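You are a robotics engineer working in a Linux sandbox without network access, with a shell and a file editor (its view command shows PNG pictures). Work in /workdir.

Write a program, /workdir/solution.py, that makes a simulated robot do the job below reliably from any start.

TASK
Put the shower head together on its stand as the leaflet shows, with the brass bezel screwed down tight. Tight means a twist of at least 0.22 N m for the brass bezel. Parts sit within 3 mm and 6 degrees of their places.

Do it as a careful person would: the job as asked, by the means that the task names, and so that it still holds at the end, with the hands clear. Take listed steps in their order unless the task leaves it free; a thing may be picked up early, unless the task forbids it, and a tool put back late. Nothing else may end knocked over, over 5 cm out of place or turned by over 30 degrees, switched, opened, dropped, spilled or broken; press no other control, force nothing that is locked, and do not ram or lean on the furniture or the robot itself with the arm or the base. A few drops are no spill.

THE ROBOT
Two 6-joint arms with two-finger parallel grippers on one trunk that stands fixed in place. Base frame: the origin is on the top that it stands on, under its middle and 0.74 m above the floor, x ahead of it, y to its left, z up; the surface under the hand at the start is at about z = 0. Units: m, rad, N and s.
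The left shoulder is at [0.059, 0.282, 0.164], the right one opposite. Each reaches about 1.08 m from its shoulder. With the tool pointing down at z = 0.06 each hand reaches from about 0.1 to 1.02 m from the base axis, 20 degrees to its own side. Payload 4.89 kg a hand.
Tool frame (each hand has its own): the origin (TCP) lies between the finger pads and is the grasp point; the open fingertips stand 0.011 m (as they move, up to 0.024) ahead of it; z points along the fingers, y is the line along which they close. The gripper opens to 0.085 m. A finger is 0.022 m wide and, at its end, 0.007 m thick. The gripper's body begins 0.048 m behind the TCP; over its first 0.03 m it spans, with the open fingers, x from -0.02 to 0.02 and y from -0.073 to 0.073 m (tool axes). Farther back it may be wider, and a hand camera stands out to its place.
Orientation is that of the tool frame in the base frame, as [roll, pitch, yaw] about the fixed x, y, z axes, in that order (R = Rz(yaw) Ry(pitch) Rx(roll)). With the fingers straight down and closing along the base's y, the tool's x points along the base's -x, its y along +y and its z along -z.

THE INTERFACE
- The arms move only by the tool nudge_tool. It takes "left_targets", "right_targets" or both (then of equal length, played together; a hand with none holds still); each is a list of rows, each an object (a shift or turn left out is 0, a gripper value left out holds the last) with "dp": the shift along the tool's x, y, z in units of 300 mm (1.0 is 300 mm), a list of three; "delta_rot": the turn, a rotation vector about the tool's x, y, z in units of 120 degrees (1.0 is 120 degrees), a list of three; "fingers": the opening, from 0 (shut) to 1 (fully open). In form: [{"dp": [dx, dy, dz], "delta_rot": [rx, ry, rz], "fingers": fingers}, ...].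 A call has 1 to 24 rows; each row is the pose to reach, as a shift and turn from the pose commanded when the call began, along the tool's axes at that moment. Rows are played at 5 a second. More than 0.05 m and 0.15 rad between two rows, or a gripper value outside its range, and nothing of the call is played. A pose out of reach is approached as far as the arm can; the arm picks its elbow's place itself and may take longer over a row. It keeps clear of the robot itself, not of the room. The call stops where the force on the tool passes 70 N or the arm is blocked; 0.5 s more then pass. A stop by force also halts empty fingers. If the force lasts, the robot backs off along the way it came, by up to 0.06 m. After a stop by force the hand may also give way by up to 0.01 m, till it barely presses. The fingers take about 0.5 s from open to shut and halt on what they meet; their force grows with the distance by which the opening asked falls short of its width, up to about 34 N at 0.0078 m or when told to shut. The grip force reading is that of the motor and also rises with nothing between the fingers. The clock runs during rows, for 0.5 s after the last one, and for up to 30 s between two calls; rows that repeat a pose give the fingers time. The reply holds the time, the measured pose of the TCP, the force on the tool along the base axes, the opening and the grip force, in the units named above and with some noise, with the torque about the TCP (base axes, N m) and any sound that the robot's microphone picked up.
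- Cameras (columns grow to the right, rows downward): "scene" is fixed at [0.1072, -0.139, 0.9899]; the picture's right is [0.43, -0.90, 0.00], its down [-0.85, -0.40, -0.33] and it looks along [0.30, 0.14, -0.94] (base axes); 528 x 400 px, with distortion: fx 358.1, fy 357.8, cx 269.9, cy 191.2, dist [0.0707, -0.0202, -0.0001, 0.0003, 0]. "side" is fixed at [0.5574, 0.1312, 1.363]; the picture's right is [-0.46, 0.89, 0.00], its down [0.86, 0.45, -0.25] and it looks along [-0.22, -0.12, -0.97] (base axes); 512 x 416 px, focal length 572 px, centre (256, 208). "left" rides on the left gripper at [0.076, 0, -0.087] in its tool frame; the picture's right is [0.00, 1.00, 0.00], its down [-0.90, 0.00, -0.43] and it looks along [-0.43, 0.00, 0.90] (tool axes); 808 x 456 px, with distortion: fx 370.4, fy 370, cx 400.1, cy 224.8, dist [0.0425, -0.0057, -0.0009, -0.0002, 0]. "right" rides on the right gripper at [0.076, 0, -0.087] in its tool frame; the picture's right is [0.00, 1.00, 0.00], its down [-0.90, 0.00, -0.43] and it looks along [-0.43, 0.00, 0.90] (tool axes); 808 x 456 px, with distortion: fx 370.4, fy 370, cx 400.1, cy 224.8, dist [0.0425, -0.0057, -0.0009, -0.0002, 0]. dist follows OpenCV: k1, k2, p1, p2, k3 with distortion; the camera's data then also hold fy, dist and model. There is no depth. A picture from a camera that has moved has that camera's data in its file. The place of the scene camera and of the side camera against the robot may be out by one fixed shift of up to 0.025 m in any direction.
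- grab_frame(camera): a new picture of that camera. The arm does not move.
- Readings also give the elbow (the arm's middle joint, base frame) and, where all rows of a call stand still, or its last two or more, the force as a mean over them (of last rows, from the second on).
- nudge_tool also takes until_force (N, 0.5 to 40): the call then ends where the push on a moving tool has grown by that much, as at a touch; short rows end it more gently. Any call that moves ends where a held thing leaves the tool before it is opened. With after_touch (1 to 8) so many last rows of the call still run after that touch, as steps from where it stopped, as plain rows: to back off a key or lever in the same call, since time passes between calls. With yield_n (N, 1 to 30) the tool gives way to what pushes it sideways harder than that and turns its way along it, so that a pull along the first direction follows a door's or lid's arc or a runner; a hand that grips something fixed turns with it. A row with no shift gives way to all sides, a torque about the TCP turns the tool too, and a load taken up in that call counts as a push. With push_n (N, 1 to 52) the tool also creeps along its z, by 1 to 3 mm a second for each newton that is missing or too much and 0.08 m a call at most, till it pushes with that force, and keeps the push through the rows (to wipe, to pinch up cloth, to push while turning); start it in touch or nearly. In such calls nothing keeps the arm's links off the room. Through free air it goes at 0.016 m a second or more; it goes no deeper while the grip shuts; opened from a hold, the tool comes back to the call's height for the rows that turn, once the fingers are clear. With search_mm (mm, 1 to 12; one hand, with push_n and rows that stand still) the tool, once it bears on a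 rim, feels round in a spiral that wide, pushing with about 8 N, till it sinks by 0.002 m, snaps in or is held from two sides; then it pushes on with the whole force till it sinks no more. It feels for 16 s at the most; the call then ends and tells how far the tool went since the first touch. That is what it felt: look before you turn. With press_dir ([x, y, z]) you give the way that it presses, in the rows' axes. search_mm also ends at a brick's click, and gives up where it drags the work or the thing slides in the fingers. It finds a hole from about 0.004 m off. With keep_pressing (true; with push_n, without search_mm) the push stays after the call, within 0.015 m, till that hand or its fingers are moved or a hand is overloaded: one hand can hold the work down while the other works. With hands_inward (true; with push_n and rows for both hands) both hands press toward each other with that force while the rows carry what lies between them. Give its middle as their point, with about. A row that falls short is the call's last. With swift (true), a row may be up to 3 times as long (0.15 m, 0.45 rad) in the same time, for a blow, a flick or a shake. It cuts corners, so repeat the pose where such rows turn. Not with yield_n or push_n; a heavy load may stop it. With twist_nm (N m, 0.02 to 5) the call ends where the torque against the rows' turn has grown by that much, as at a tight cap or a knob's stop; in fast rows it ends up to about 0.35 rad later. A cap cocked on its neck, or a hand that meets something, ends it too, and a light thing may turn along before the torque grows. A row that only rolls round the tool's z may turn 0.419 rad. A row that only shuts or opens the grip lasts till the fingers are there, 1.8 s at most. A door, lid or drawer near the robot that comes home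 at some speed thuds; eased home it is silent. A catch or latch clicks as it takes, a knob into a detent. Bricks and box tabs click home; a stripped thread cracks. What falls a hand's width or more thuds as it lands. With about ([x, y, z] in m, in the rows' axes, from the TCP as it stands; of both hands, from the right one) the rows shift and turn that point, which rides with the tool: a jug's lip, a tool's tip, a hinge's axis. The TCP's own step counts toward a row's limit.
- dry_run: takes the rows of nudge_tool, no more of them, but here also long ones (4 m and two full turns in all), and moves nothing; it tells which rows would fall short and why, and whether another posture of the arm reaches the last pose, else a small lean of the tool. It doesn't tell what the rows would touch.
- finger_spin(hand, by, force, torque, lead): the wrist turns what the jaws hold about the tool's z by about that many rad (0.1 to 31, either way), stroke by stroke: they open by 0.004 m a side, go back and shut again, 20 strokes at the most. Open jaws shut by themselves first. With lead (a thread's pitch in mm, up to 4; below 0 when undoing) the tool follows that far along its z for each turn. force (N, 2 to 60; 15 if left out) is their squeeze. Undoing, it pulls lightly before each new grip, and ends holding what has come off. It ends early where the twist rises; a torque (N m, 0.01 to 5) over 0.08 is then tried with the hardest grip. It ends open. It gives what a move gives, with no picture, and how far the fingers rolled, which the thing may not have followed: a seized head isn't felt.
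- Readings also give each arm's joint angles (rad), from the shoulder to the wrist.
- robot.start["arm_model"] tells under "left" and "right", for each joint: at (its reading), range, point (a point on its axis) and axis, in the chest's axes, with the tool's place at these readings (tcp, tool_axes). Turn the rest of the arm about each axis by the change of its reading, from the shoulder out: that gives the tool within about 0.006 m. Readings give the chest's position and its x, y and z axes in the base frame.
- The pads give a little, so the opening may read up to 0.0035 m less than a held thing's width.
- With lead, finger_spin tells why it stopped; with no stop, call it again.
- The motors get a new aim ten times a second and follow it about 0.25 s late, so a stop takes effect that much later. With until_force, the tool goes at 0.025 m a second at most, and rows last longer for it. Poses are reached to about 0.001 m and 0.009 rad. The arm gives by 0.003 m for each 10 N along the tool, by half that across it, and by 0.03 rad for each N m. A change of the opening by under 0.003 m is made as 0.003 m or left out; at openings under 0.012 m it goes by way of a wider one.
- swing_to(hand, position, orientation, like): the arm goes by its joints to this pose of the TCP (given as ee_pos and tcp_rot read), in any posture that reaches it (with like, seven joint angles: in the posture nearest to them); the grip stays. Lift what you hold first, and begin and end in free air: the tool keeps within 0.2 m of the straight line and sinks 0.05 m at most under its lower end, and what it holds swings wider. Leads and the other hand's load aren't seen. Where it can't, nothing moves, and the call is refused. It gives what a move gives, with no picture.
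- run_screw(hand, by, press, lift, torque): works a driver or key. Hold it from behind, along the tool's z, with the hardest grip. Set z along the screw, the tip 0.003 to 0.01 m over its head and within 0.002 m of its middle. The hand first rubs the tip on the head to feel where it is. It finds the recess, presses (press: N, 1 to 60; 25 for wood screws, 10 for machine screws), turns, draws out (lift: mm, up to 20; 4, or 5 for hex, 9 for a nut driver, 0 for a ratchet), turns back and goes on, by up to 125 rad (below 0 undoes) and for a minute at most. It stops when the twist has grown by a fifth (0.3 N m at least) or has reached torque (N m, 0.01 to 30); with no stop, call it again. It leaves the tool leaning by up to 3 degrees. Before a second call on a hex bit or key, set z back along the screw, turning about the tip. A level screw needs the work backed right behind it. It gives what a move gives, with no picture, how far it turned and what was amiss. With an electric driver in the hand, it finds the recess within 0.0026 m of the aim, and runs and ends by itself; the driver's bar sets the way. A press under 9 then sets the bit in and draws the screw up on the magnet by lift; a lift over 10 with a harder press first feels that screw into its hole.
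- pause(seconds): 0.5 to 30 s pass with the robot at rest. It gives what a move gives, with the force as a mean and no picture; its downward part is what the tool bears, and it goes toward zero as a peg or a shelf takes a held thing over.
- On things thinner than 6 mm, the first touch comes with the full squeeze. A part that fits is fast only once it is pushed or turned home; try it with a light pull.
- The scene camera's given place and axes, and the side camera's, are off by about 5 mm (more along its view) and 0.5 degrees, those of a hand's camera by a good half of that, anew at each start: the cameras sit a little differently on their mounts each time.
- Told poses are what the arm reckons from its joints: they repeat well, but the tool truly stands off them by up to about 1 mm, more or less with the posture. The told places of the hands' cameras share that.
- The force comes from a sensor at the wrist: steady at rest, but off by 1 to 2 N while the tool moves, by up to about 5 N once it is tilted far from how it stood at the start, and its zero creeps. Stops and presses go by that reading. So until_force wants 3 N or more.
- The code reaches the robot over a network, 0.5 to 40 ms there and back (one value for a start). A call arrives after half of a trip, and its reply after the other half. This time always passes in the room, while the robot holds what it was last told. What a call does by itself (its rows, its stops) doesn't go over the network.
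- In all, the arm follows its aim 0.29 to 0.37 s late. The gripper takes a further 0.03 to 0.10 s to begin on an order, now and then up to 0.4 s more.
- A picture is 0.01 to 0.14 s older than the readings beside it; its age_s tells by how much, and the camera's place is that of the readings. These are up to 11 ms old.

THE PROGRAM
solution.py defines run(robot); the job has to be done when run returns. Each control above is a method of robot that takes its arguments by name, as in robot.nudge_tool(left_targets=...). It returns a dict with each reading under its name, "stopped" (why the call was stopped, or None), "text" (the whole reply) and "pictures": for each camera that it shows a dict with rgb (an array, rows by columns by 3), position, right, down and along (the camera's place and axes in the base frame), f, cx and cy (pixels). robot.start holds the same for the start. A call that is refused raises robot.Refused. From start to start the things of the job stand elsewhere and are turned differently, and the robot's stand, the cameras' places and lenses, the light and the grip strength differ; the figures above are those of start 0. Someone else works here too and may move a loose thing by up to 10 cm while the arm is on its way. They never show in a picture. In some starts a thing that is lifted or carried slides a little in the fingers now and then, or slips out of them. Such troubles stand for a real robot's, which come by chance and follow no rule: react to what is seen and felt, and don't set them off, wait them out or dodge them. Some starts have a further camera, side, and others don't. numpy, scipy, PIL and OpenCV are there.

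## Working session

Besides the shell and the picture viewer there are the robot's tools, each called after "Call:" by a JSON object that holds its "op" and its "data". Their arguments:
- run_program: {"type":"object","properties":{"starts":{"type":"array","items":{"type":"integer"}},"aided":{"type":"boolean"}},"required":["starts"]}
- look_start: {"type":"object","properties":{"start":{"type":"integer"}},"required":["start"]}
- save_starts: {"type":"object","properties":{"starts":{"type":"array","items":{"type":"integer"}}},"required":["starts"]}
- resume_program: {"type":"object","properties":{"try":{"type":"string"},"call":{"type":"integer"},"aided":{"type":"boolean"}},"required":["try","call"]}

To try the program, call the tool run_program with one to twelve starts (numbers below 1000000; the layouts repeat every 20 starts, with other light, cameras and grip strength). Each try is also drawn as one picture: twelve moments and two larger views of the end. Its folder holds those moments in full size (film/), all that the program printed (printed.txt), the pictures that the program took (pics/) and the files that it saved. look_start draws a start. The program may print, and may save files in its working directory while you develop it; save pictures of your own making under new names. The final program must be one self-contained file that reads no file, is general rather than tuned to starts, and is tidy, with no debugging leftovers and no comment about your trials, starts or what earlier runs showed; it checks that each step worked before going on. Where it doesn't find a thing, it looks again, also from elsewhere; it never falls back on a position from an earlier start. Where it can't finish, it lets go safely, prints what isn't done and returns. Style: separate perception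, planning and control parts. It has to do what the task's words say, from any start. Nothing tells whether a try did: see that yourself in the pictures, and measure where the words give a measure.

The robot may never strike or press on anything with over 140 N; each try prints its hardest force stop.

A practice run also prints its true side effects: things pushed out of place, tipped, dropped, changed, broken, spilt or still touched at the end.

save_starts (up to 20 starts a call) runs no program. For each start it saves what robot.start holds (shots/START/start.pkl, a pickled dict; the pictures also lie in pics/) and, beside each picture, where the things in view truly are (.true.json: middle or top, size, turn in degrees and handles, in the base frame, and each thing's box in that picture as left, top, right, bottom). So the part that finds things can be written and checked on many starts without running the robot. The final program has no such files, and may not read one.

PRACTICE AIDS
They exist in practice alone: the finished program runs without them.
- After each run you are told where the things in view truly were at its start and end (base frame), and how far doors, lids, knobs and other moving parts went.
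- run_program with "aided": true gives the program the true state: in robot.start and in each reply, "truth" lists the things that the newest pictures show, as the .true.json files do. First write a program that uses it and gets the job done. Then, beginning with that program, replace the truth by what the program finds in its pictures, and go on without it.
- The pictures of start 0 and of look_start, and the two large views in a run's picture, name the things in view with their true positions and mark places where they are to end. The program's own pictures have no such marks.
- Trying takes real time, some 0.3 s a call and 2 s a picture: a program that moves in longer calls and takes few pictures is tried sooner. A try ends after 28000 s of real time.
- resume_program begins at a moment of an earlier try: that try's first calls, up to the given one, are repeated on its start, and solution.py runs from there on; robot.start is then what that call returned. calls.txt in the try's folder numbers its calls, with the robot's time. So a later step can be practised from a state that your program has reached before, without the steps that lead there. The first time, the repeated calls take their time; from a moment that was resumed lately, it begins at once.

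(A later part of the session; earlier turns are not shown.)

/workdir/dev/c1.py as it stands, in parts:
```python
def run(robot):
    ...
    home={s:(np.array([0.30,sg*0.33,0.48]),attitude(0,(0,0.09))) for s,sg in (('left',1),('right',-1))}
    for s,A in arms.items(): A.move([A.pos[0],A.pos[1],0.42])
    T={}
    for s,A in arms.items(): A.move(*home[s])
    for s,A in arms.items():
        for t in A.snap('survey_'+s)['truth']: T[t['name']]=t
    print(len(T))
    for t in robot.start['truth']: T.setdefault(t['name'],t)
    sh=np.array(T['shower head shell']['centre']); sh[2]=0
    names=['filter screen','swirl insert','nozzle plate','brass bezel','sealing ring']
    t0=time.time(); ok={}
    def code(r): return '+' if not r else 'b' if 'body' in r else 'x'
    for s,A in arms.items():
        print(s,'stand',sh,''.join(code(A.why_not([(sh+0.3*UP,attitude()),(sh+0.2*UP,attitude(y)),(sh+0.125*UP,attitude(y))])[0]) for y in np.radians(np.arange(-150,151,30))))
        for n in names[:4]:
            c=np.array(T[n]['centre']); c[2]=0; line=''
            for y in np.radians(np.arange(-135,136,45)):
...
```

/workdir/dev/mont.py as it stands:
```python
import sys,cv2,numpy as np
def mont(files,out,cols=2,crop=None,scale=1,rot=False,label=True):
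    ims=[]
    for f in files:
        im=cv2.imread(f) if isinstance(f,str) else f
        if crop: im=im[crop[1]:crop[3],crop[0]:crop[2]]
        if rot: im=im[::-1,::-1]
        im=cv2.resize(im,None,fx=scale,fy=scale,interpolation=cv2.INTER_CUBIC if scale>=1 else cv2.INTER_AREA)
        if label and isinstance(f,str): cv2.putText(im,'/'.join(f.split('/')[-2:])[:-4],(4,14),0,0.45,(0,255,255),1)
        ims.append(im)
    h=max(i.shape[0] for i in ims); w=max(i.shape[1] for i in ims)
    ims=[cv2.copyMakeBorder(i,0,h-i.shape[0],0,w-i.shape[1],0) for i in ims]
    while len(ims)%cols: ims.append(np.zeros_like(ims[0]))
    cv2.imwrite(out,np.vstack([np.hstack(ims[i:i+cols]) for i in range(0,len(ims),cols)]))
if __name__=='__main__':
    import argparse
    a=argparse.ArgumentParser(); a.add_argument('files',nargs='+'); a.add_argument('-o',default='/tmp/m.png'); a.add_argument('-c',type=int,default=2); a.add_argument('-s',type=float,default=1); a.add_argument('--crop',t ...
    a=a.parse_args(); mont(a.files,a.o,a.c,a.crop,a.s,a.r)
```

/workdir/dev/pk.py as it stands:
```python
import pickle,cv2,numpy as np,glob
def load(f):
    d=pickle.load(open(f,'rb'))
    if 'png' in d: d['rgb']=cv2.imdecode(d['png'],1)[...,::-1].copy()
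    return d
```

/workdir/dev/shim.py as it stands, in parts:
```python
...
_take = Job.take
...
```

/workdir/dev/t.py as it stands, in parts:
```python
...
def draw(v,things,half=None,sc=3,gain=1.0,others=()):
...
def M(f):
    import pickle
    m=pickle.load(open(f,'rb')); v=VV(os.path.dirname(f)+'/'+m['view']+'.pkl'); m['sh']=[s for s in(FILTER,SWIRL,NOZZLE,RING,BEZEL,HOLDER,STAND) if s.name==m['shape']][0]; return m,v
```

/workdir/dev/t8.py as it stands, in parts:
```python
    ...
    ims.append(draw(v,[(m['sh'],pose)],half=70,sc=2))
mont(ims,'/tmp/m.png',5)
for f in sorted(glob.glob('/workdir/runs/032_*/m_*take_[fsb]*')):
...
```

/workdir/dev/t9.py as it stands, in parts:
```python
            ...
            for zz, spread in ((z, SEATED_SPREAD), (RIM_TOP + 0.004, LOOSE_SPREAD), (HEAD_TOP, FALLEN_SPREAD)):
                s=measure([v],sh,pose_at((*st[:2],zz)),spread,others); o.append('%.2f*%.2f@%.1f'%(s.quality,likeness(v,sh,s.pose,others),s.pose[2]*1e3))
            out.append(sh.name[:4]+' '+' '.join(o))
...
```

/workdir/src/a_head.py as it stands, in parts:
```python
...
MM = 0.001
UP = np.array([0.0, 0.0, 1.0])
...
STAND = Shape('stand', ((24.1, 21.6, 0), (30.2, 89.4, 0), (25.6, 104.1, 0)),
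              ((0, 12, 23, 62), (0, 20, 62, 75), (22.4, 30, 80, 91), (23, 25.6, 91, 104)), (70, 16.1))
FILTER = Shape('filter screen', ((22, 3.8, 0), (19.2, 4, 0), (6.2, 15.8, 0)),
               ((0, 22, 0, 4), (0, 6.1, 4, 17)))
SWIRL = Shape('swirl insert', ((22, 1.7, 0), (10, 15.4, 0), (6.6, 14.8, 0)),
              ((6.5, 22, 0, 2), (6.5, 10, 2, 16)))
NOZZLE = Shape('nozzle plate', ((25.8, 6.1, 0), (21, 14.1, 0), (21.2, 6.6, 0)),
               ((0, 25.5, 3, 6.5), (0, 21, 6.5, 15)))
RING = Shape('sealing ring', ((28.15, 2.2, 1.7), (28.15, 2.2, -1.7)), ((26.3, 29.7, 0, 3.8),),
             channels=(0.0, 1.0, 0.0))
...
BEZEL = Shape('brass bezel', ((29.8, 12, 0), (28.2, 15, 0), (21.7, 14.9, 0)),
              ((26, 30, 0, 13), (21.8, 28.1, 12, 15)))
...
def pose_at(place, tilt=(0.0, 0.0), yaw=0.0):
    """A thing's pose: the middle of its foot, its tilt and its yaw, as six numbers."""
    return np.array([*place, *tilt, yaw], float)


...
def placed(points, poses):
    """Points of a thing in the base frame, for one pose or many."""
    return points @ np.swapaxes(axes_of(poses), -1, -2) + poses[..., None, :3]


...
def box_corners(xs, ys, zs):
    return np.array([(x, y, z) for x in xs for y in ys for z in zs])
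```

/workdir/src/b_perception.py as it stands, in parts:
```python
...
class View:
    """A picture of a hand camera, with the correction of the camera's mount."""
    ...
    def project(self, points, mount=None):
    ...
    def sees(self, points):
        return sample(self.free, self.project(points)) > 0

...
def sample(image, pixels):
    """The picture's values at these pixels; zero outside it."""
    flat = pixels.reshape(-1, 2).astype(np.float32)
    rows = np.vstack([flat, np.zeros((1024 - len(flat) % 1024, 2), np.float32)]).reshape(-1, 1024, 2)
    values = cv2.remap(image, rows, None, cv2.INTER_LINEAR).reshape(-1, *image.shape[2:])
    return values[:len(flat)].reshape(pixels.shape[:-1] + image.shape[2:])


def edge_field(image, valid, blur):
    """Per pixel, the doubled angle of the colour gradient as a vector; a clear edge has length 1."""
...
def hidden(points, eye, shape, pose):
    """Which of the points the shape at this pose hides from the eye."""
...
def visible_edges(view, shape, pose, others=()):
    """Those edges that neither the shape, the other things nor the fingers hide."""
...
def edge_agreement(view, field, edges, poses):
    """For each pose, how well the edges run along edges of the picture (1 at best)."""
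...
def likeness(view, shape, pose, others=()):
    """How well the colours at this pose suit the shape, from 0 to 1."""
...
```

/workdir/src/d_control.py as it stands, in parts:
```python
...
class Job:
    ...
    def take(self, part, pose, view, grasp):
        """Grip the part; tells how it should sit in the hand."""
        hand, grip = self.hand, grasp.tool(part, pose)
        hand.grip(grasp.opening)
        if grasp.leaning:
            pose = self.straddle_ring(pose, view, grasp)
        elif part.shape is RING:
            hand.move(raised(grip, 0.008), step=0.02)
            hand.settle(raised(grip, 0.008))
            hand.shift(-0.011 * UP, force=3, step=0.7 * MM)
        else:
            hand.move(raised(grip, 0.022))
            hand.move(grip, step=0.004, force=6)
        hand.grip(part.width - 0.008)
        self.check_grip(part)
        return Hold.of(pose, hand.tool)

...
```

```bash
cd /workdir; grep -h 'real=' runs/044_start172/printed.txt | tail -1; cat > dev/t10.py <<'EOF'
from t import *
import pickle
ims=[]; seen=set()
for r in sorted(glob.glob('/workdir/runs/044_*')):
    G={}
    for f in sorted(glob.glob(r+'/m_*approach_*')):
        m=pickle.load(open(f,'rb'))
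        if m['caller']!='straddle_ring' and 'hol' not in m['shape'][:3]: G.setdefault(m['view'],[]).append(f)
    for view,fs in G.items():
        if len(fs)<2: continue
        out=[]; best=None
        for f in fs:
            m,v=M(f); l=likeness(v,m['sh'],m['pose'],[(STAND,v.d['stand'])]); out.append('%.2f*%.2f'%(m['q'],l))
            if best is None or m['q']>best['q']: best=m
        t=[t for t in v.d['truth'] if t['name']==m['shape']]
        key=(r,m['shape'])
        if key in seen or not t or np.hypot(*(np.array(t[0]['centre'])[:2]-m['guess'][:2]))>0.03: continue
        seen.add(key)
        print(len(ims),r[-3:],view,m['shape'][:4],' '.join(out),(best['pose'][:3]*1e3).round(),np.degrees(best['pose'][3:5]).round(),t[0]['centre'],t[0]['tilt'])
        im=draw(v,[(m['sh'],best['pose'])],half=90,sc=2,others=[(STAND,v.d['stand'])]); cv2.putText(im,str(len(ims)),(5,25),0,0.9,(0,255,255),2); ims.append(im)
mont(ims,'/tmp/m.png',4)
EOF
cd dev; python3 t10.py
```

```text
  look v110_views_round left t=729 real=925
0 172 v021_approach swir -0.02*0.00 0.04*0.00 0.61*0.00 0.19*0.00 [239. -31.  28.] [-61. -15.] [0.249, -0.031, 0.036] 0
1 172 v097_approach bras 0.66*1.00 0.72*1.00 0.73*1.00 0.73*1.00 [ 219. -177.   21.] [ 14. -12.] [0.219, -0.178, 0.027] 159
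2 174 v021_approach swir 0.81*0.00 0.81*0.00 0.81*0.00 0.81*0.00 [394.  76.  28.] [0. 0.] [0.394, 0.077, 0.036] 0
3 174 v037_approach nozz 0.66*1.00 0.54*1.00 0.72*1.00 0.90*1.00 [471. 265.  10.] [-0. -0.] [0.47, 0.257, 0.018] 0
4 175 v015_approach filt 0.47*1.00 0.47*1.00 0.47*1.00 0.47*1.00 [235. 168.  22.] [-20. -29.] [0.237, 0.167, 0.02] 142
5 175 v083_approach bras 0.63*1.00 0.94*1.00 0.94*1.00 0.94*1.00 [346. -22.  21.] [17.  4.] [0.346, -0.023, 0.027] 21
6 176 v014_approach filt 0.43*1.00 0.36*0.00 0.44*1.00 0.39*1.00 [423. 149.  18.] [ -6. -22.] [0.423, 0.15, 0.019] 180
7 177 v018_approach swir 0.86*0.47 0.86*0.47 0.86*0.46 0.86*0.47 [362. 111.   9.] [-0. -0.] [0.361, 0.111, 0.018] 0
8 177 v070_approach bras 0.68*1.00 0.68*1.00 0.68*1.00 0.67*1.00 [480. -51.   4.] [ 3. -9.] [0.48, -0.052, 0.018] 180
9 178 v012_approach filt 0.87*0.48 0.87*0.48 0.87*0.48 0.87*0.48 [307. 354.   6.] [-19.  -1.] [0.306, 0.357, 0.015] 19
10 179 v027_approach swir 0.80*0.73 0.80*0.73 0.80*0.73 0.80*0.72 [317. 100.   9.] [ 0. -0.] [0.316, 0.099, 0.018] 0
```

View /tmp/m.png

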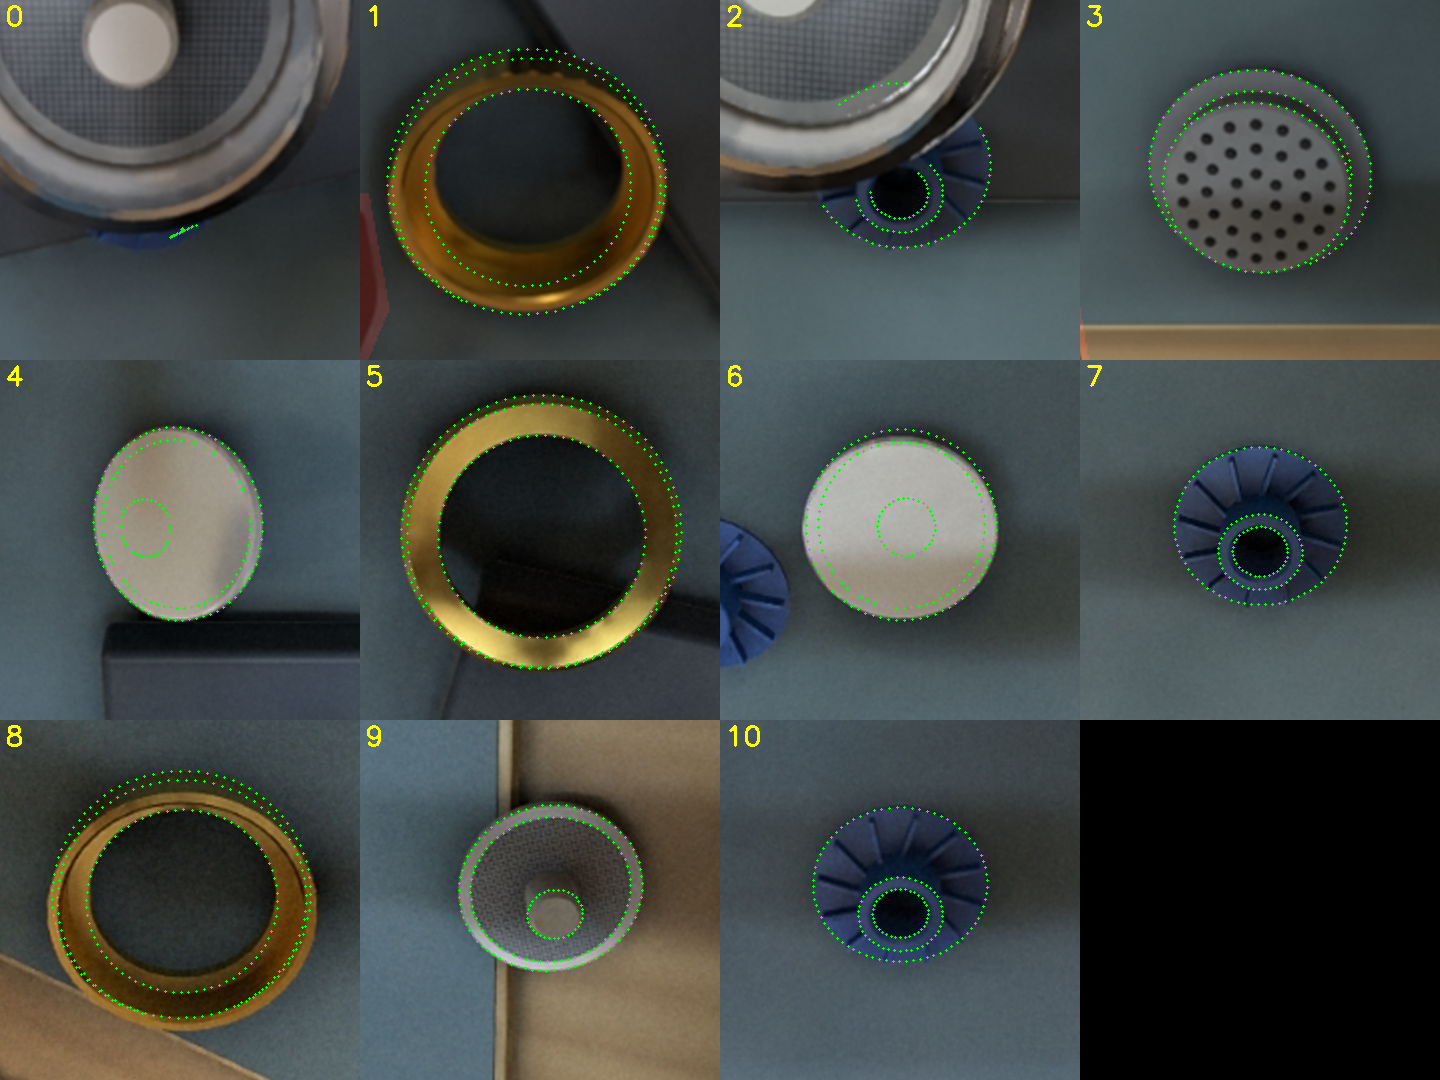

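```bash
cd /workdir/dev; cat > t11.py <<'EOF'
from t import *
import pickle
angle = np.linspace(0, 2 * np.pi, 72, endpoint=False); outward=np.stack([np.cos(angle), np.sin(angle), 0 * angle], 1)
SH={s.name:s for s in(FILTER,SWIRL,NOZZLE,RING,BEZEL)}
rows=[]
files=[]
for r in sorted(glob.glob('/workdir/runs/0[234]*')):
    fs=sorted(glob.glob(r+'/survey_*.pkl'))+sorted(glob.glob(r+'/v00[12]_*.pkl'))
    cl=sorted(glob.glob(r+'/v*_take.pkl')+glob.glob(r+'/v*_approach.pkl'))[:12]
    files+=[(f,0) for f in fs]+[(f,1) for f in cl]
for f,close in files:
    try: d=load(f); v=View(d,d['tcp'],d['R'],float(d['opening']),d.get('mount',np.zeros(6)))
    except Exception as e: continue
    T={t['name']:t for t in d.get('truth') or []}
    oth=[(STAND,pose_at(np.array(T['shower head shell']['centre'])*[1,1,0]+[0,0,.01]))] if 'shower head shell' in T else []
    for n,t in T.items():
        if n not in SH or t['centre'][2]>0.05 or t.get('tilt',0)>25: continue
        sh=SH[n]; p=pose_at(np.array(t['centre'])-sh.height/2*UP)
        if close and np.linalg.norm(p[:2]-d['tcp'][:2])>0.04: continue
        e=visible_edges(v,sh,p,oth)
        if len(e[0])<0.8*len(visible_edges(v,sh,p)[0]) or len(e[0])<80: continue
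        G=p+np.c_[box_corners(np.arange(-8,9)*MM,np.arange(-8,9)*MM,(0,)),np.zeros((289,3))]
        a=edge_agreement(v,edge_field(v.lab*np.float32(sh.channels),v.free,1.0),e,G); p=G[a.argmax()]
        def tint(r,h):
            P=placed((r*outward+h*UP)*MM,p); k=v.sees(P)&~hidden(P,v.origin,sh,p)
            return np.median(sample(v.tint,v.project(P[k])),0) if k.sum()>7 else np.full(3,np.nan)
        rows.append(dict(f=f[14:],close=close,n=n,a=a.max(),l=likeness(v,sh,p,oth),T={k:tint(*k) for k in((16,3),(13,15),(13,4),(3,16),(30,0),(28,3),(25,15),(10,15),(40,0),(20.6,4))}))
pickle.dump(rows,open('/tmp/cues.pkl','wb'))
EOF
time python3 t11.py; cat > t12.py <<'EOF'
import pickle,numpy as np
np.set_printoptions(precision=2,suppress=True,linewidth=200)
R=pickle.load(open('/tmp/cues.pkl','rb'))
def pc(tag,x): x=np.array(x); x=x[~np.isnan(x)]; print('  %-28s'%tag,len(x),np.percentile(x,[0,2,10,50,90,98,100]))
for close in(0,1):
  print('close',close)
  S=lambda n:[r for r in R if r['n'].startswith(n) and r['close']==close]
  for n in('fil','swi','noz','sea','bra'): pc(n+' agree',[r['a'] for r in S(n)]); pc(n+' like',[r['l'] for r in S(n)])
  pc('swirl blue',[r['T'][16,3]@[0,-1,1] for r in S('swi')]); pc('swirl b-g',[r['T'][16,3][2] for r in S('swi')]); pc('mat blue',[r['T'][40,0]@[0,-1,1] for r in S('swi')]); pc('mat b-g',[r['T'][40,0][2] for r in S('swi')])
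  pc('swirl-mat b-g',[(r['T'][16,3]-r['T'][40,0])[2] for r in S('swi')])
  pc('filter blue',[r['T'][16,3]@[0,-1,1] for r in S('fil')])
  pc('filter stem',[r['T'][3,16][0]-r['T'][30,0][0] for r in S('fil')])
  for n,k in(('fil',(13,4)),('noz',(13,15))): pc(n+' warmth',[r['T'][k]@[0,.55,-.83] for r in S(n)]); pc(n+' stain',[r['T'][k]@[0,.83,.55] for r in S(n)])
  pc('ring red',[r['T'][28,3]@[0,1,.5] for r in S('sea')])
  pc('bezel yellow',[r['T'][10,15][2]-r['T'][25,15][2] for r in S('bra')])
EOF
python3 t12.py
```

```text
close 0
  fil agree                    149 [0.73 0.75 0.77 0.81 0.87 0.89 0.92]
  fil like                     149 [1. 1. 1. 1. 1. 1. 1.]
  swi agree                    154 [0.69 0.7  0.73 0.77 0.8  0.81 0.83]
  swi like                     154 [1. 1. 1. 1. 1. 1. 1.]
  noz agree                    154 [0.46 0.52 0.56 0.64 0.71 0.74 0.77]
  noz like                     154 [0.09 0.18 0.65 1.   1.   1.   1.  ]
  sea agree                    137 [0.83 0.87 0.91 0.93 0.96 0.97 0.98]
  sea like                     137 [0.04 1.   1.   1.   1.   1.   1.  ]
  bra agree                    151 [0.58 0.78 0.87 0.93 0.98 0.99 0.99]
  bra like                     151 [0. 0. 1. 1. 1. 1. 1.]
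  swirl blue                   154 [0.57 0.58 0.75 1.1  1.23 1.28 1.34]
  swirl b-g                    154 [0.37 0.38 0.44 0.58 0.63 0.65 0.66]
  mat blue                     154 [0.12 0.15 0.18 0.26 0.34 0.38 0.4 ]
  mat b-g                      154 [-0.01  0.01  0.03  0.08  0.13  0.14  0.15]
  swirl-mat b-g                154 [0.31 0.32 0.36 0.5  0.54 0.55 0.56]
  filter blue                  149 [-0.08 -0.04  0.02  0.09  0.16  0.2   0.22]
  filter stem                  149 [0.49 0.53 0.62 0.67 0.72 0.76 0.8 ]
  fil warmth                   149 [-0.16 -0.15 -0.12 -0.07 -0.02  0.02  0.05]
  fil stain                    149 [-0.07 -0.05 -0.04 -0.01  0.01  0.02  0.05]
  noz warmth                   154 [-0.15 -0.13 -0.1  -0.05 -0.    0.02  0.05]
  noz stain                    154 [-0.05 -0.04 -0.03 -0.01  0.01  0.03  0.07]
  ring red                     137 [0.09 0.22 0.25 0.53 0.64 0.68 0.7 ]
  bezel yellow                 145 [0.01 0.09 0.3  0.75 0.9  0.92 0.95]
close 1
  fil agree                    42 [0.57 0.57 0.67 0.93 0.96 0.96 0.97]
  fil like                     42 [0.4  0.49 1.   1.   1.   1.   1.  ]
  swi agree                    33 [0.67 0.7  0.82 0.89 0.93 0.94 0.94]
  swi like                     33 [0.41 0.47 0.92 1.   1.   1.   1.  ]
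  noz agree                    43 [0.71 0.71 0.74 0.82 0.86 0.89 0.89]
  noz like                     43 [1. 1. 1. 1. 1. 1. 1.]
  sea agree                    21 [0.67 0.68 0.71 0.97 0.99 1.   1.  ]
  sea like                     21 [0.58 0.58 1.   1.   1.   1.   1.  ]
  bra agree                    31 [0.48 0.51 0.93 0.96 0.98 0.98 0.98]
  bra like                     31 [0.86 0.94 1.   1.   1.   1.   1.  ]
  swirl blue                   33 [0.46 0.47 0.54 0.74 0.85 0.96 1.01]
  swirl b-g                    33 [0.3  0.3  0.34 0.45 0.51 0.56 0.57]
  mat blue                     33 [-0.02  0.    0.12  0.18  0.23  0.27  0.29]
  mat b-g                      33 [-0.07 -0.06 -0.02  0.04  0.07  0.09  0.1 ]
  swirl-mat b-g                33 [0.27 0.28 0.3  0.43 0.48 0.5  0.51]
  filter blue                  42 [-0.17 -0.17 -0.15 -0.05  0.04  0.06  0.07]
  filter stem                  42 [0.06 0.1  0.34 0.56 0.69 0.75 0.84]
  fil warmth                   42 [-0.05 -0.04 -0.02  0.04  0.11  0.13  0.13]
  fil stain                    42 [-0.04 -0.03 -0.01  0.02  0.04  0.05  0.05]
  noz warmth                   43 [-0.07 -0.07 -0.04  0.04  0.11  0.12  0.12]
  noz stain                    43 [-0.04 -0.03 -0.01  0.01  0.02  0.03  0.03]
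  ring red                     21 [0.15 0.15 0.22 0.96 1.02 1.03 1.04]
  bezel yellow                 31 [0.18 0.32 0.76 0.84 0.87 0.88 0.88]
real	0m59.489s
user	0m50.676s
sys	0m5.212s
```

```bash
cd /workdir; cat src/a_head.py src/b_perception.py
```

```text
"""Assemble the shower head on its stand: filter, swirl insert, nozzle plate, ring, bezel.

The file has four parts: the geometry of the things, perception (edge models fitted to
pictures of the hand cameras), planning (which hand, which attitude, which way) and control.
Units are m, rad, N and N m; places are in the base frame.
"""
from dataclasses import dataclass

import cv2
import numpy as np
from scipy.ndimage import maximum_filter
from scipy.optimize import least_squares
from scipy.spatial.transform import Rotation

# ======================================================================================
# Geometry
# ======================================================================================

MM = 0.001
UP = np.array([0.0, 0.0, 1.0])
FINGERS_DOWN = np.diag([-1.0, 1.0, -1.0])
MAT_Z, PLATE_TOP, RIM_TOP, HEAD_TOP = 10 * MM, 27.5 * MM, 114 * MM, 127 * MM
PLATE_HALF, HEAD_RADIUS = 70 * MM, 31 * MM
HOLDER_SEAT, BOSS_TOP, BOSS_RADIUS = 9 * MM, 11 * MM, 23.5 * MM     # the ring lies round the holder's boss
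THREAD_PITCH, THREAD_TURNS = 2 * MM, 3.0


@dataclass(frozen=True)
class Shape:
    """A round thing, in mm above the middle of its foot."""
    name: str
    circles: tuple            # edges: (radius, height, offset to the outline of a round wall)
    solids: tuple             # tubes: (inner radius, outer radius, bottom, top)
    square: tuple = None      # a square edge: (half its side, height)
    channels: tuple = (1.0, 1.0, 1.0)   # weights of L, a and b in which its edges show

    @property
    def radius(self):
        return max(solid[1] for solid in self.solids) * MM

    @property
    def height(self):
        return max(solid[3] for solid in self.solids) * MM


STAND = Shape('stand', ((24.1, 21.6, 0), (30.2, 89.4, 0), (25.6, 104.1, 0)),
              ((0, 12, 23, 62), (0, 20, 62, 75), (22.4, 30, 80, 91), (23, 25.6, 91, 104)), (70, 16.1))
FILTER = Shape('filter screen', ((22, 3.8, 0), (19.2, 4, 0), (6.2, 15.8, 0)),
               ((0, 22, 0, 4), (0, 6.1, 4, 17)))
SWIRL = Shape('swirl insert', ((22, 1.7, 0), (10, 15.4, 0), (6.6, 14.8, 0)),
              ((6.5, 22, 0, 2), (6.5, 10, 2, 16)))
NOZZLE = Shape('nozzle plate', ((25.8, 6.1, 0), (21, 14.1, 0), (21.2, 6.6, 0)),
               ((0, 25.5, 3, 6.5), (0, 21, 6.5, 15)))
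RING = Shape('sealing ring', ((28.15, 2.2, 1.7), (28.15, 2.2, -1.7)), ((26.3, 29.7, 0, 3.8),),
             channels=(0.0, 1.0, 0.0))
HOLDER = Shape('holder of the ring', ((23.5, 11, 0),), ((0, 28, 0, 9), (0, 23.5, 9, 11)))
BEZEL = Shape('brass bezel', ((29.8, 12, 0), (28.2, 15, 0), (21.7, 14.9, 0)),
              ((26, 30, 0, 13), (21.8, 28.1, 12, 15)))


def turn(vector):
    return Rotation.from_rotvec(vector).as_matrix()


def unit(vectors):
    return vectors / np.maximum(np.linalg.norm(vectors, axis=-1, keepdims=True), 1e-12)


def tilt_of(axis):
    """The level rotation vector that takes the vertical to this axis."""
    pivot = np.cross(UP, axis)[:2]
    return unit(pivot) * np.arctan2(np.linalg.norm(pivot), axis[2])


def pose_at(place, tilt=(0.0, 0.0), yaw=0.0):
    """A thing's pose: the middle of its foot, its tilt and its yaw, as six numbers."""
    return np.array([*place, *tilt, yaw], float)


def axes_of(poses):
    """The rotation matrix of one pose, or those of many."""
    return turn(poses[..., 3:] * [1, 1, 0]) @ turn(poses[..., 3:] * UP)


def placed(points, poses):
    """Points of a thing in the base frame, for one pose or many."""
    return points @ np.swapaxes(axes_of(poses), -1, -2) + poses[..., None, :3]


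def tip_ahead(opening):
    """How far the fingertips stand ahead of the TCP; they swing on a link."""
    return np.sqrt(0.0575 ** 2 - (opening / 2 - 0.0055) ** 2) - 0.033


def box_corners(xs, ys, zs):
    return np.array([(x, y, z) for x in xs for y in ys for z in zs])


# ======================================================================================
# Perception
# ======================================================================================

LOOSE_SPREAD = (0.004, 0.004, 0.004, 0.13, 0.13, 0)
FALLEN_SPREAD = (0.005, 0.005, 0.005, 0.25, 0.25, 0)
HELD_SPREAD = (0.002, 0.002, 0.002, 0.05, 0.05, 0)
SEATED_SPREAD = (0.002, 0.002, 0.005, 0.08, 0.08, 0)


class View:
    """A picture of a hand camera, with the correction of the camera's mount."""

    def __init__(self, picture, tcp, axes, opening, mount):
        self.mount = mount
        self.lens = [picture[key] for key in ('f', 'fy', 'cx', 'cy', 'dist')]
        self.origin = np.array(picture['position'])
        left, _, right = np.linalg.svd(np.array([picture[k] for k in ('right', 'down', 'along')]).T)
        self.axes = left @ right
        self.rgb = np.asarray(picture['rgb'], np.float32) / 255
        self.lab = cv2.GaussianBlur(cv2.cvtColor(self.rgb, cv2.COLOR_RGB2Lab), (0, 0), 0.8)
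        red, green, blue = cv2.split(np.log(cv2.GaussianBlur(self.rgb, (0, 0), 0.6) + 0.02))
        self.tint = np.dstack([green, red - green, blue - green])
        self.free = self._past_fingers(tcp, axes, opening)

    def _past_fingers(self, tcp, axes, opening):
        """The mask of the pixels that the hand's own fingers leave free."""
        free = np.zeros(self.rgb.shape[:2], np.uint8)
        free[3:-3, 3:-3] = 1
        inner, tip = opening / 2, tip_ahead(opening)
        pad = box_corners((-0.012, 0.012), (inner, inner + 0.008), (tip, tip - 0.038))
        link = np.vstack([box_corners((-0.012, 0.012), (inner + 0.004, inner + 0.016), (tip - 0.018,)),
                          box_corners((-0.02, 0.016), (inner, 0.075), (-0.035, -0.05))])
        for solid in (pad, link):
            for side in (1, -1):
                corners = self.project(tcp + (solid * [1, side, 1]) @ axes.T)
                cv2.fillConvexPoly(free, cv2.convexHull(np.round(corners).astype(np.int32)), 0)
        return cv2.erode(free, np.ones((3, 3), np.uint8))

    def project(self, points, mount=None):
        mount = self.mount if mount is None else mount
        fx, fy, cx, cy, (k1, k2, p1, p2, k3) = self.lens
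        seen = ((points - self.origin) @ self.axes - mount[:3]) @ turn(mount[3:])
        depth = np.maximum(seen[..., 2], 0.01)
        x, y = seen[..., 0] / depth, seen[..., 1] / depth
        r2 = np.minimum(x * x + y * y, 3.0)
        radial = 1 + r2 * (k1 + r2 * (k2 + r2 * k3))
        return np.stack([fx * (x * radial + 2 * p1 * x * y + p2 * (r2 + 2 * x * x)) + cx,
                         fy * (y * radial + 2 * p2 * x * y + p1 * (r2 + 2 * y * y)) + cy], -1)

    def sees(self, points):
        return sample(self.free, self.project(points)) > 0

    def normals(self, points, tangents, mount=None):
        """The pixels of edge points, and the directions across the edge there."""
        pixels = self.project(points, mount)
        along = unit(self.project(points + 0.1 * MM * tangents, mount) - pixels)
        return pixels, along[..., ::-1] * [1, -1]


def sample(image, pixels):
    """The picture's values at these pixels; zero outside it."""
    flat = pixels.reshape(-1, 2).astype(np.float32)
    rows = np.vstack([flat, np.zeros((1024 - len(flat) % 1024, 2), np.float32)]).reshape(-1, 1024, 2)
    values = cv2.remap(image, rows, None, cv2.INTER_LINEAR).reshape(-1, *image.shape[2:])
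    return values[:len(flat)].reshape(pixels.shape[:-1] + image.shape[2:])


def edge_field(image, valid, blur):
    """Per pixel, the doubled angle of the colour gradient as a vector; a clear edge has length 1."""
    smooth = cv2.GaussianBlur(image, (0, 0), blur)
    gx, gy = cv2.Sobel(smooth, cv2.CV_32F, 1, 0), cv2.Sobel(smooth, cv2.CV_32F, 0, 1)
    power = (gx * gx + gy * gy).sum(-1)
    scale = valid / (power + 12 * np.median(power[valid > 0]) + 1e-6)
    return np.dstack([(gx * gx - gy * gy).sum(-1) * scale, (2 * gx * gy).sum(-1) * scale]).astype(np.float32)


def hidden(points, eye, shape, pose):
    """Which of the points the shape at this pose hides from the eye."""
    axes = axes_of(pose)
    points, eye = (points - pose[:3]) @ axes / MM, (eye - pose[:3]) @ axes / MM
    slope = (eye - points)[:, :2] / np.maximum(eye[2] - points[:, 2:], 1.0)
    covered = np.zeros(len(points), bool)
    for inner, outer, bottom, top in shape.solids:
        for height in np.linspace(bottom, top, 6):
            rise = height - points[:, 2]
            radius = np.linalg.norm(points[:, :2] + slope * rise[:, None], axis=1)
            covered |= (rise > 1.8) & (radius > inner - 0.3) & (radius < outer + 0.3)
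    return covered


def edges_of(shape, eye):
    """Points and tangents along the shape's edges, in its own frame, as seen from the eye."""
    points, tangents = [], []
    for radius, height, wall in shape.circles:
        angle = np.linspace(0, 2 * np.pi, int(20 + 2.5 * radius), endpoint=False)
        outward = np.stack([np.cos(angle), np.sin(angle), 0 * angle], 1)
        line, along = (radius * outward + height * UP) * MM, np.cross(UP, outward)
        points.append(line + wall * MM * unit(np.cross(along, eye - line)))
        tangents.append(along)
    if shape.square:
        half, height = shape.square
        side = np.array([(half, y, height) for y in np.linspace(-0.9, 0.9, 36) * half]) * MM
        for quarter in (turn(k * np.pi / 2 * UP) for k in range(4)):
            points.append(side @ quarter.T)
            tangents.append(np.tile(quarter[:, 1], (len(side), 1)))
    return np.vstack(points), np.vstack(tangents)


def visible_edges(view, shape, pose, others=()):
    """Those edges that neither the shape, the other things nor the fingers hide."""
    points, tangents = edges_of(shape, (view.origin - pose[:3]) @ axes_of(pose))
    world = placed(points, pose)
    keep = view.sees(world)
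    for thing in ((shape, pose), *others):
        keep &= ~hidden(world, view.origin, *thing)
    return points[keep], tangents[keep]


def edge_agreement(view, field, edges, poses):
    """For each pose, how well the edges run along edges of the picture (1 at best)."""
    points, tangents = edges
    pixels, across = view.normals(placed(points, poses), tangents @ np.swapaxes(axes_of(poses), -1, -2))
    found = sample(field, pixels)
    nx, ny = across[..., 0], across[..., 1]
    return (found[..., 0] * (nx * nx - ny * ny) + found[..., 1] * 2 * nx * ny).sum(-1) / max(len(points), 20)


def search_pose(views, shape, guess, spread, others=()):
    """The pose near the guess that agrees best with the pictures, by a shrinking random search."""
    rng = np.random.default_rng(0)
    fields = [edge_field(view.lab * np.float32(shape.channels), view.free, 1.0) for view in views]
    elite, best = None, guess
    for count in (2500, 600, 600, 600, 600):
        if elite is None:
            poses = guess + spread * rng.standard_normal((count, 6))
        else:
            a, b, c = elite[rng.integers(len(elite), size=(3, count))]
            poses = a + 0.5 * (b - c) + 0.05 * spread * rng.standard_normal((count, 6))
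        poses[0] = best
        score = np.mean([edge_agreement(view, field, visible_edges(view, shape, best, others), poses)
                         for view, field in zip(views, fields)], 0)
        score -= 0.004 * (((poses - guess) / np.maximum(spread, 1e-9)) ** 2).sum(1)
        elite = poses[np.argsort(-score)[:20]]
        best = elite[0]
    return best


def match_edges(view, shape, pose, reach, others=()):
    """For the visible edge points, the nearest clear edge of the picture within reach (pixels)."""
    points, tangents = visible_edges(view, shape, pose, others)
    pixels, across = view.normals(placed(points, pose), tangents @ axes_of(pose).T)
    steps = np.arange(-reach - 1, reach + 1.01, 0.5)
    colours = sample(view.lab, pixels[:, None] + steps[:, None] * across[:, None]) * shape.channels
    slope = np.linalg.norm(colours[:, 2:] - colours[:, :-2], axis=2)
    before, middle, after, steps = slope[:, :-2], slope[:, 1:-1], slope[:, 2:], steps[2:-2]
    merit = ((middle >= before) & (middle > after)) * np.sqrt(middle) * np.exp(-(steps / reach) ** 2)
    pick = (np.arange(len(points)), merit.argmax(1))
    bend = np.minimum(before[pick] - 2 * middle[pick] + after[pick], -1e-6)
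    offset = steps[pick[1]] + 0.25 * (before[pick] - after[pick]) / bend
    found = merit[pick] > 0.7
    return points[found], (pixels + offset[:, None] * across)[found], across[found]


def adjust(views, matches, guess, spread, start, mount_spread=np.zeros(6)):
    """The pose and the camera's mount that lay the edge points on their matches."""
    prior, scale = np.r_[guess, views[0].mount], np.r_[spread, mount_spread]
    loose = scale > 0

    def values(z):
        full = prior.copy()
        full[loose] += z * scale[loose]
        return full[:6], full[6:]

    def misses(z):
        pose, mount = values(z)
        gaps = [((view.project(placed(points, pose), mount) - pixels) * across).sum(1)
                for view, (points, pixels, across) in zip(views, matches)]
        gaps = np.concatenate(gaps) / 0.6
        return np.r_[np.sign(gaps) * np.sqrt(np.log1p(gaps ** 2)), z]

    first = (np.r_[start, views[0].mount] - prior)[loose] / scale[loose]
    return values(least_squares(misses, first, max_nfev=40).x)


@dataclass
class Sighting:
    pose: np.ndarray
    quality: float


def measure(views, shape, guess, spread, others=()):
    """Fit the shape to the pictures; spread tells how far each number of the guess may be out."""
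    spread = np.asarray(spread, float)
    pose = search_pose(views, shape, guess, spread, others)
    for reach in (2.5, 1.5):
        matches = [match_edges(view, shape, pose, reach, others) for view in views]
        pose, _ = adjust(views, matches, guess, spread, pose)
    fields = [edge_field(view.lab * np.float32(shape.channels), view.free, 0.6) for view in views]
    quality = np.mean([edge_agreement(view, field, visible_edges(view, shape, pose, others), pose)
                       for view, field in zip(views, fields)])
    return Sighting(pose, float(quality))


def calibrate(views, stand):
    """The stand's pose and the camera's mount, from pictures taken all round the stand."""
    spread = np.array([0.004, 0.004, 0.003, 0, 0, 0.02])
    poses = [measure([view], STAND, stand, spread).pose for view in views]
    matches = [match_edges(view, STAND, pose, 2.0) for view, pose in zip(views, poses)]
    spread, mount_spread = np.array([0.01, 0.01, 0.0005, 0, 0, 0.05]), np.repeat([0.003, 0.005], 3)
    pose = stand
    for _ in range(3):
        pose, mount = adjust(views, matches, stand, spread, pose, mount_spread)
        for view in views:
            view.mount = mount
        matches = [match_edges(view, STAND, pose, 1.5) for view in views]
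    return pose, mount


def ramp(value, low, high):
    return np.clip((value - low) / (high - low), 0.0, 1.0)


def likeness(view, shape, pose, others=()):
    """How well the colours at this pose suit the shape, from 0 to 1."""
    angle = np.linspace(0, 2 * np.pi, 72, endpoint=False)
    outward = np.stack([np.cos(angle), np.sin(angle), 0 * angle], 1)

    def band(radius, height):
        points = placed((radius * outward + height * UP) * MM, pose)
        keep = view.sees(points)
        for thing in ((shape, pose), *others):
            keep &= ~hidden(points, view.origin, *thing)
        return sample(view.tint, view.project(points[keep])) if keep.sum() >= 8 else np.full((1, 3), np.nan)

    def tint(radius, height):
        return np.median(band(radius, height), 0)

    def ripple(radius, height, count):
        """How strongly the light goes up and down so many times round a circle, wherever it is centred."""
        centres = box_corners(np.arange(-4, 5), np.arange(-4, 5), (height,))[:, None]
        light = sample(view.tint, view.project(placed((radius * outward + centres) * MM, pose)))[..., 0]
        spectrum = np.abs(np.fft.rfft(light)) * 2 / len(angle)
        return spectrum[:, count] - spectrum[:, [count - 3, count - 2, count + 2, count + 3]].mean(1)

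    def grey(colour):
        """Bare metal and grey plastic take on some of the warm or cool colour around them."""
        warmth, stain = colour @ [0, 0.55, -0.83], colour @ [0, 0.83, 0.55]
        return ramp(abs(warmth - 0.02), 0.3, 0.19) * ramp(abs(stain), 0.2, 0.12)

    if shape is STAND:
        score = ramp(-tint(20, 21)[2], 0.1, 0.3) * grey(tint(55, 17) - [0, -0.06, 0.07])
    elif shape is RING:
        score = ramp(tint(28, 3) @ [0, 1, 0.5], 0.08, 0.2)
    elif shape is SWIRL:
        score = ramp(tint(16, 3) @ [0, -1, 1], 0.4, 0.55)
    elif shape is BEZEL:
        top, hole = tint(25, 15), tint(10, 15)
        score = np.maximum(ramp(hole[2] - top[2], 0.1, 0.3), ramp(top[0] - hole[0], 0.3, 0.6))
    elif shape is NOZZLE:
        score = ramp(np.max(ripple(11, 15, 12) + ripple(16.5, 15, 18)), 0.015, 0.06) * grey(tint(13, 15))
    else:
        score = ramp(tint(3, 16)[0] - tint(30, 0)[0], -0.1, 0.3) * grey(tint(13, 4))
    return float(np.nan_to_num(score))


def table_grid(x_limits, y_limits, step, height):
    x, y = np.meshgrid(np.arange(*x_limits, step), np.arange(*y_limits, step), indexing='ij')
    return np.stack([x, y, np.full_like(x, height)], -1)


def find_mat(views):
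    """The limits in x and in y of the teal mat, or None."""
    grid = table_grid((0.05, 0.8), (-0.7, 0.7), 4 * MM, MAT_Z)
    teal = np.zeros(grid.shape[:2], np.uint8)
    for view in views:
        _, red, blue = cv2.split(sample(cv2.blur(view.tint, (5, 5)), view.project(grid)))
        teal |= view.sees(grid) & (red < -0.04) & (blue - red > 0.08) & (blue - red < 0.5)
    count, labels, stats, _ = cv2.connectedComponentsWithStats(cv2.morphologyEx(teal, cv2.MORPH_OPEN, np.ones((5, 5))))
    if count < 2 or stats[1:, cv2.CC_STAT_AREA].max() < 3000:
        return None
    mat = labels == 1 + stats[1:, cv2.CC_STAT_AREA].argmax()
    rows, columns = mat.sum(1), mat.sum(0)
    xs, ys = grid[rows > 0.35 * rows.max(), 0, 0], grid[0, columns > 0.35 * columns.max(), 1]
    return (xs[0], xs[-1]), (ys[0], ys[-1])


def spot(view, shape, grid, others=()):
    """The places of the grid that look most like the shape, the best first."""
    inside = view.sees(grid + shape.height / 2 * UP)
    if inside.sum() < 16:
        return []
    field = edge_field(view.lab * np.float32(shape.channels), view.free, 1.0)
    points, tangents = (part[::5] for part in edges_of(shape, UP))
    yaws = np.radians(np.arange(-40, 50, 10)) if shape.square else [0.0]
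    scores = np.zeros((len(yaws), *inside.shape))
    for score, yaw in zip(scores, yaws):
        poses = np.c_[grid[inside], np.tile([0, 0, yaw], (inside.sum(), 1))]
        score[inside] = np.concatenate([edge_agreement(view, field, (points, tangents), chunk)
                                        for chunk in np.array_split(poses, 16)])
    best = scores.max(0)
    peaks = np.argwhere((best == maximum_filter(best, 7)) & (best > 0.12))
    found = []
    for i, j in sorted(peaks, key=lambda peak: -best[tuple(peak)])[:25]:
        pose = pose_at(grid[i, j], yaw=yaws[scores[:, i, j].argmax()])
        agreement = edge_agreement(view, field, visible_edges(view, shape, pose, others), pose)
        found.append(Sighting(pose, min(agreement, best[i, j] + 0.2) * likeness(view, shape, pose, others)))
    return sorted(found, key=lambda sighting: -sighting.quality)


def grid_step(view):
    """About two pixels on the table."""
    return max(0.005 * view.origin[2], 1.2 * MM)


def find_stand(views, x_limits, y_limits):
    """The stand's rough pose on the mat, or None."""
    found = [sighting for view in views
             for sighting in spot(view, STAND, table_grid(x_limits, y_limits, grid_step(view), MAT_Z))[:1]]
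    best = max(found, key=lambda sighting: sighting.quality, default=None)
    return best.pose if best and best.quality > 0.2 else None


def find_parts(views, shapes, layout, mistakes=()):
    """The rough poses of those shapes that the pictures show; no two share a place.

    mistakes holds the (shape, pose) pairs that a closer look did not bear out.
    """
    x_limits = (0.08, layout.x_limits[1] + 0.03)
    y_limits = (layout.y_limits[0] - 0.15, layout.y_limits[1] + 0.15)
    sightings = []
    for view in views:
        grid = layout.resting(table_grid(x_limits, y_limits, grid_step(view), 0.0))
        for shape in shapes:
            perch = HOLDER_SEAT * UP * (shape is RING)
            sightings += [(sighting, shape) for sighting in
                          spot(view, shape, grid + perch, [(STAND, layout.stand)])[:4]]
    found = {}
    for sighting, shape in sorted(sightings, key=lambda entry: -entry[0].quality):
        barred = [layout.stand, *found.values(), *(pose for other, pose in mistakes if other is shape)]
        free = all(np.linalg.norm(sighting.pose[:2] - pose[:2]) > 0.03 for pose in barred)
        if sighting.quality > (0.3 if shape is NOZZLE else 0.5) and shape not in found and free:
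            found[shape] = sighting.pose
    return found


def recognise(view, shape, guess, others):
    """The exact pose of a loose thing from close by, or None if it is not near the guess."""
    def judged(start, spread):
        seen = measure([view], shape, start, spread, others)
        return Sighting(seen.pose, seen.quality * likeness(view, shape, seen.pose, others))

    best = judged(guess, LOOSE_SPREAD)
    if best.quality < 0.7:
        ray = unit(view.origin - guess[:3])
        starts = [pose_at(guess[:3] + rise * ray, guess[3:5]) for rise in (-0.012, 0.0, 0.012)]
        best = max([best, *(judged(start, FALLEN_SPREAD) for start in starts)], key=lambda seen: seen.quality)
    return best.pose if best.quality > 0.56 else None


def find_on_stand(views, shape, stand, seat_z):
    """The height of the foot of the ring or the bezel on the stand, or None if it is not there."""
    others = [(STAND, stand)] + [(NOZZLE, pose_at((*stand[:2], RIM_TOP - 3 * MM)))] * (shape is RING)
    for z, spread in ((seat_z, SEATED_SPREAD), (RIM_TOP + 0.004, LOOSE_SPREAD), (HEAD_TOP, FALLEN_SPREAD)):
        seen = measure(views, shape, pose_at((*stand[:2], z)), spread, others)
        if seen.quality * max(likeness(view, shape, seen.pose, others) for view in views) > 0.6:
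            return seen.pose[2]
    return None
```

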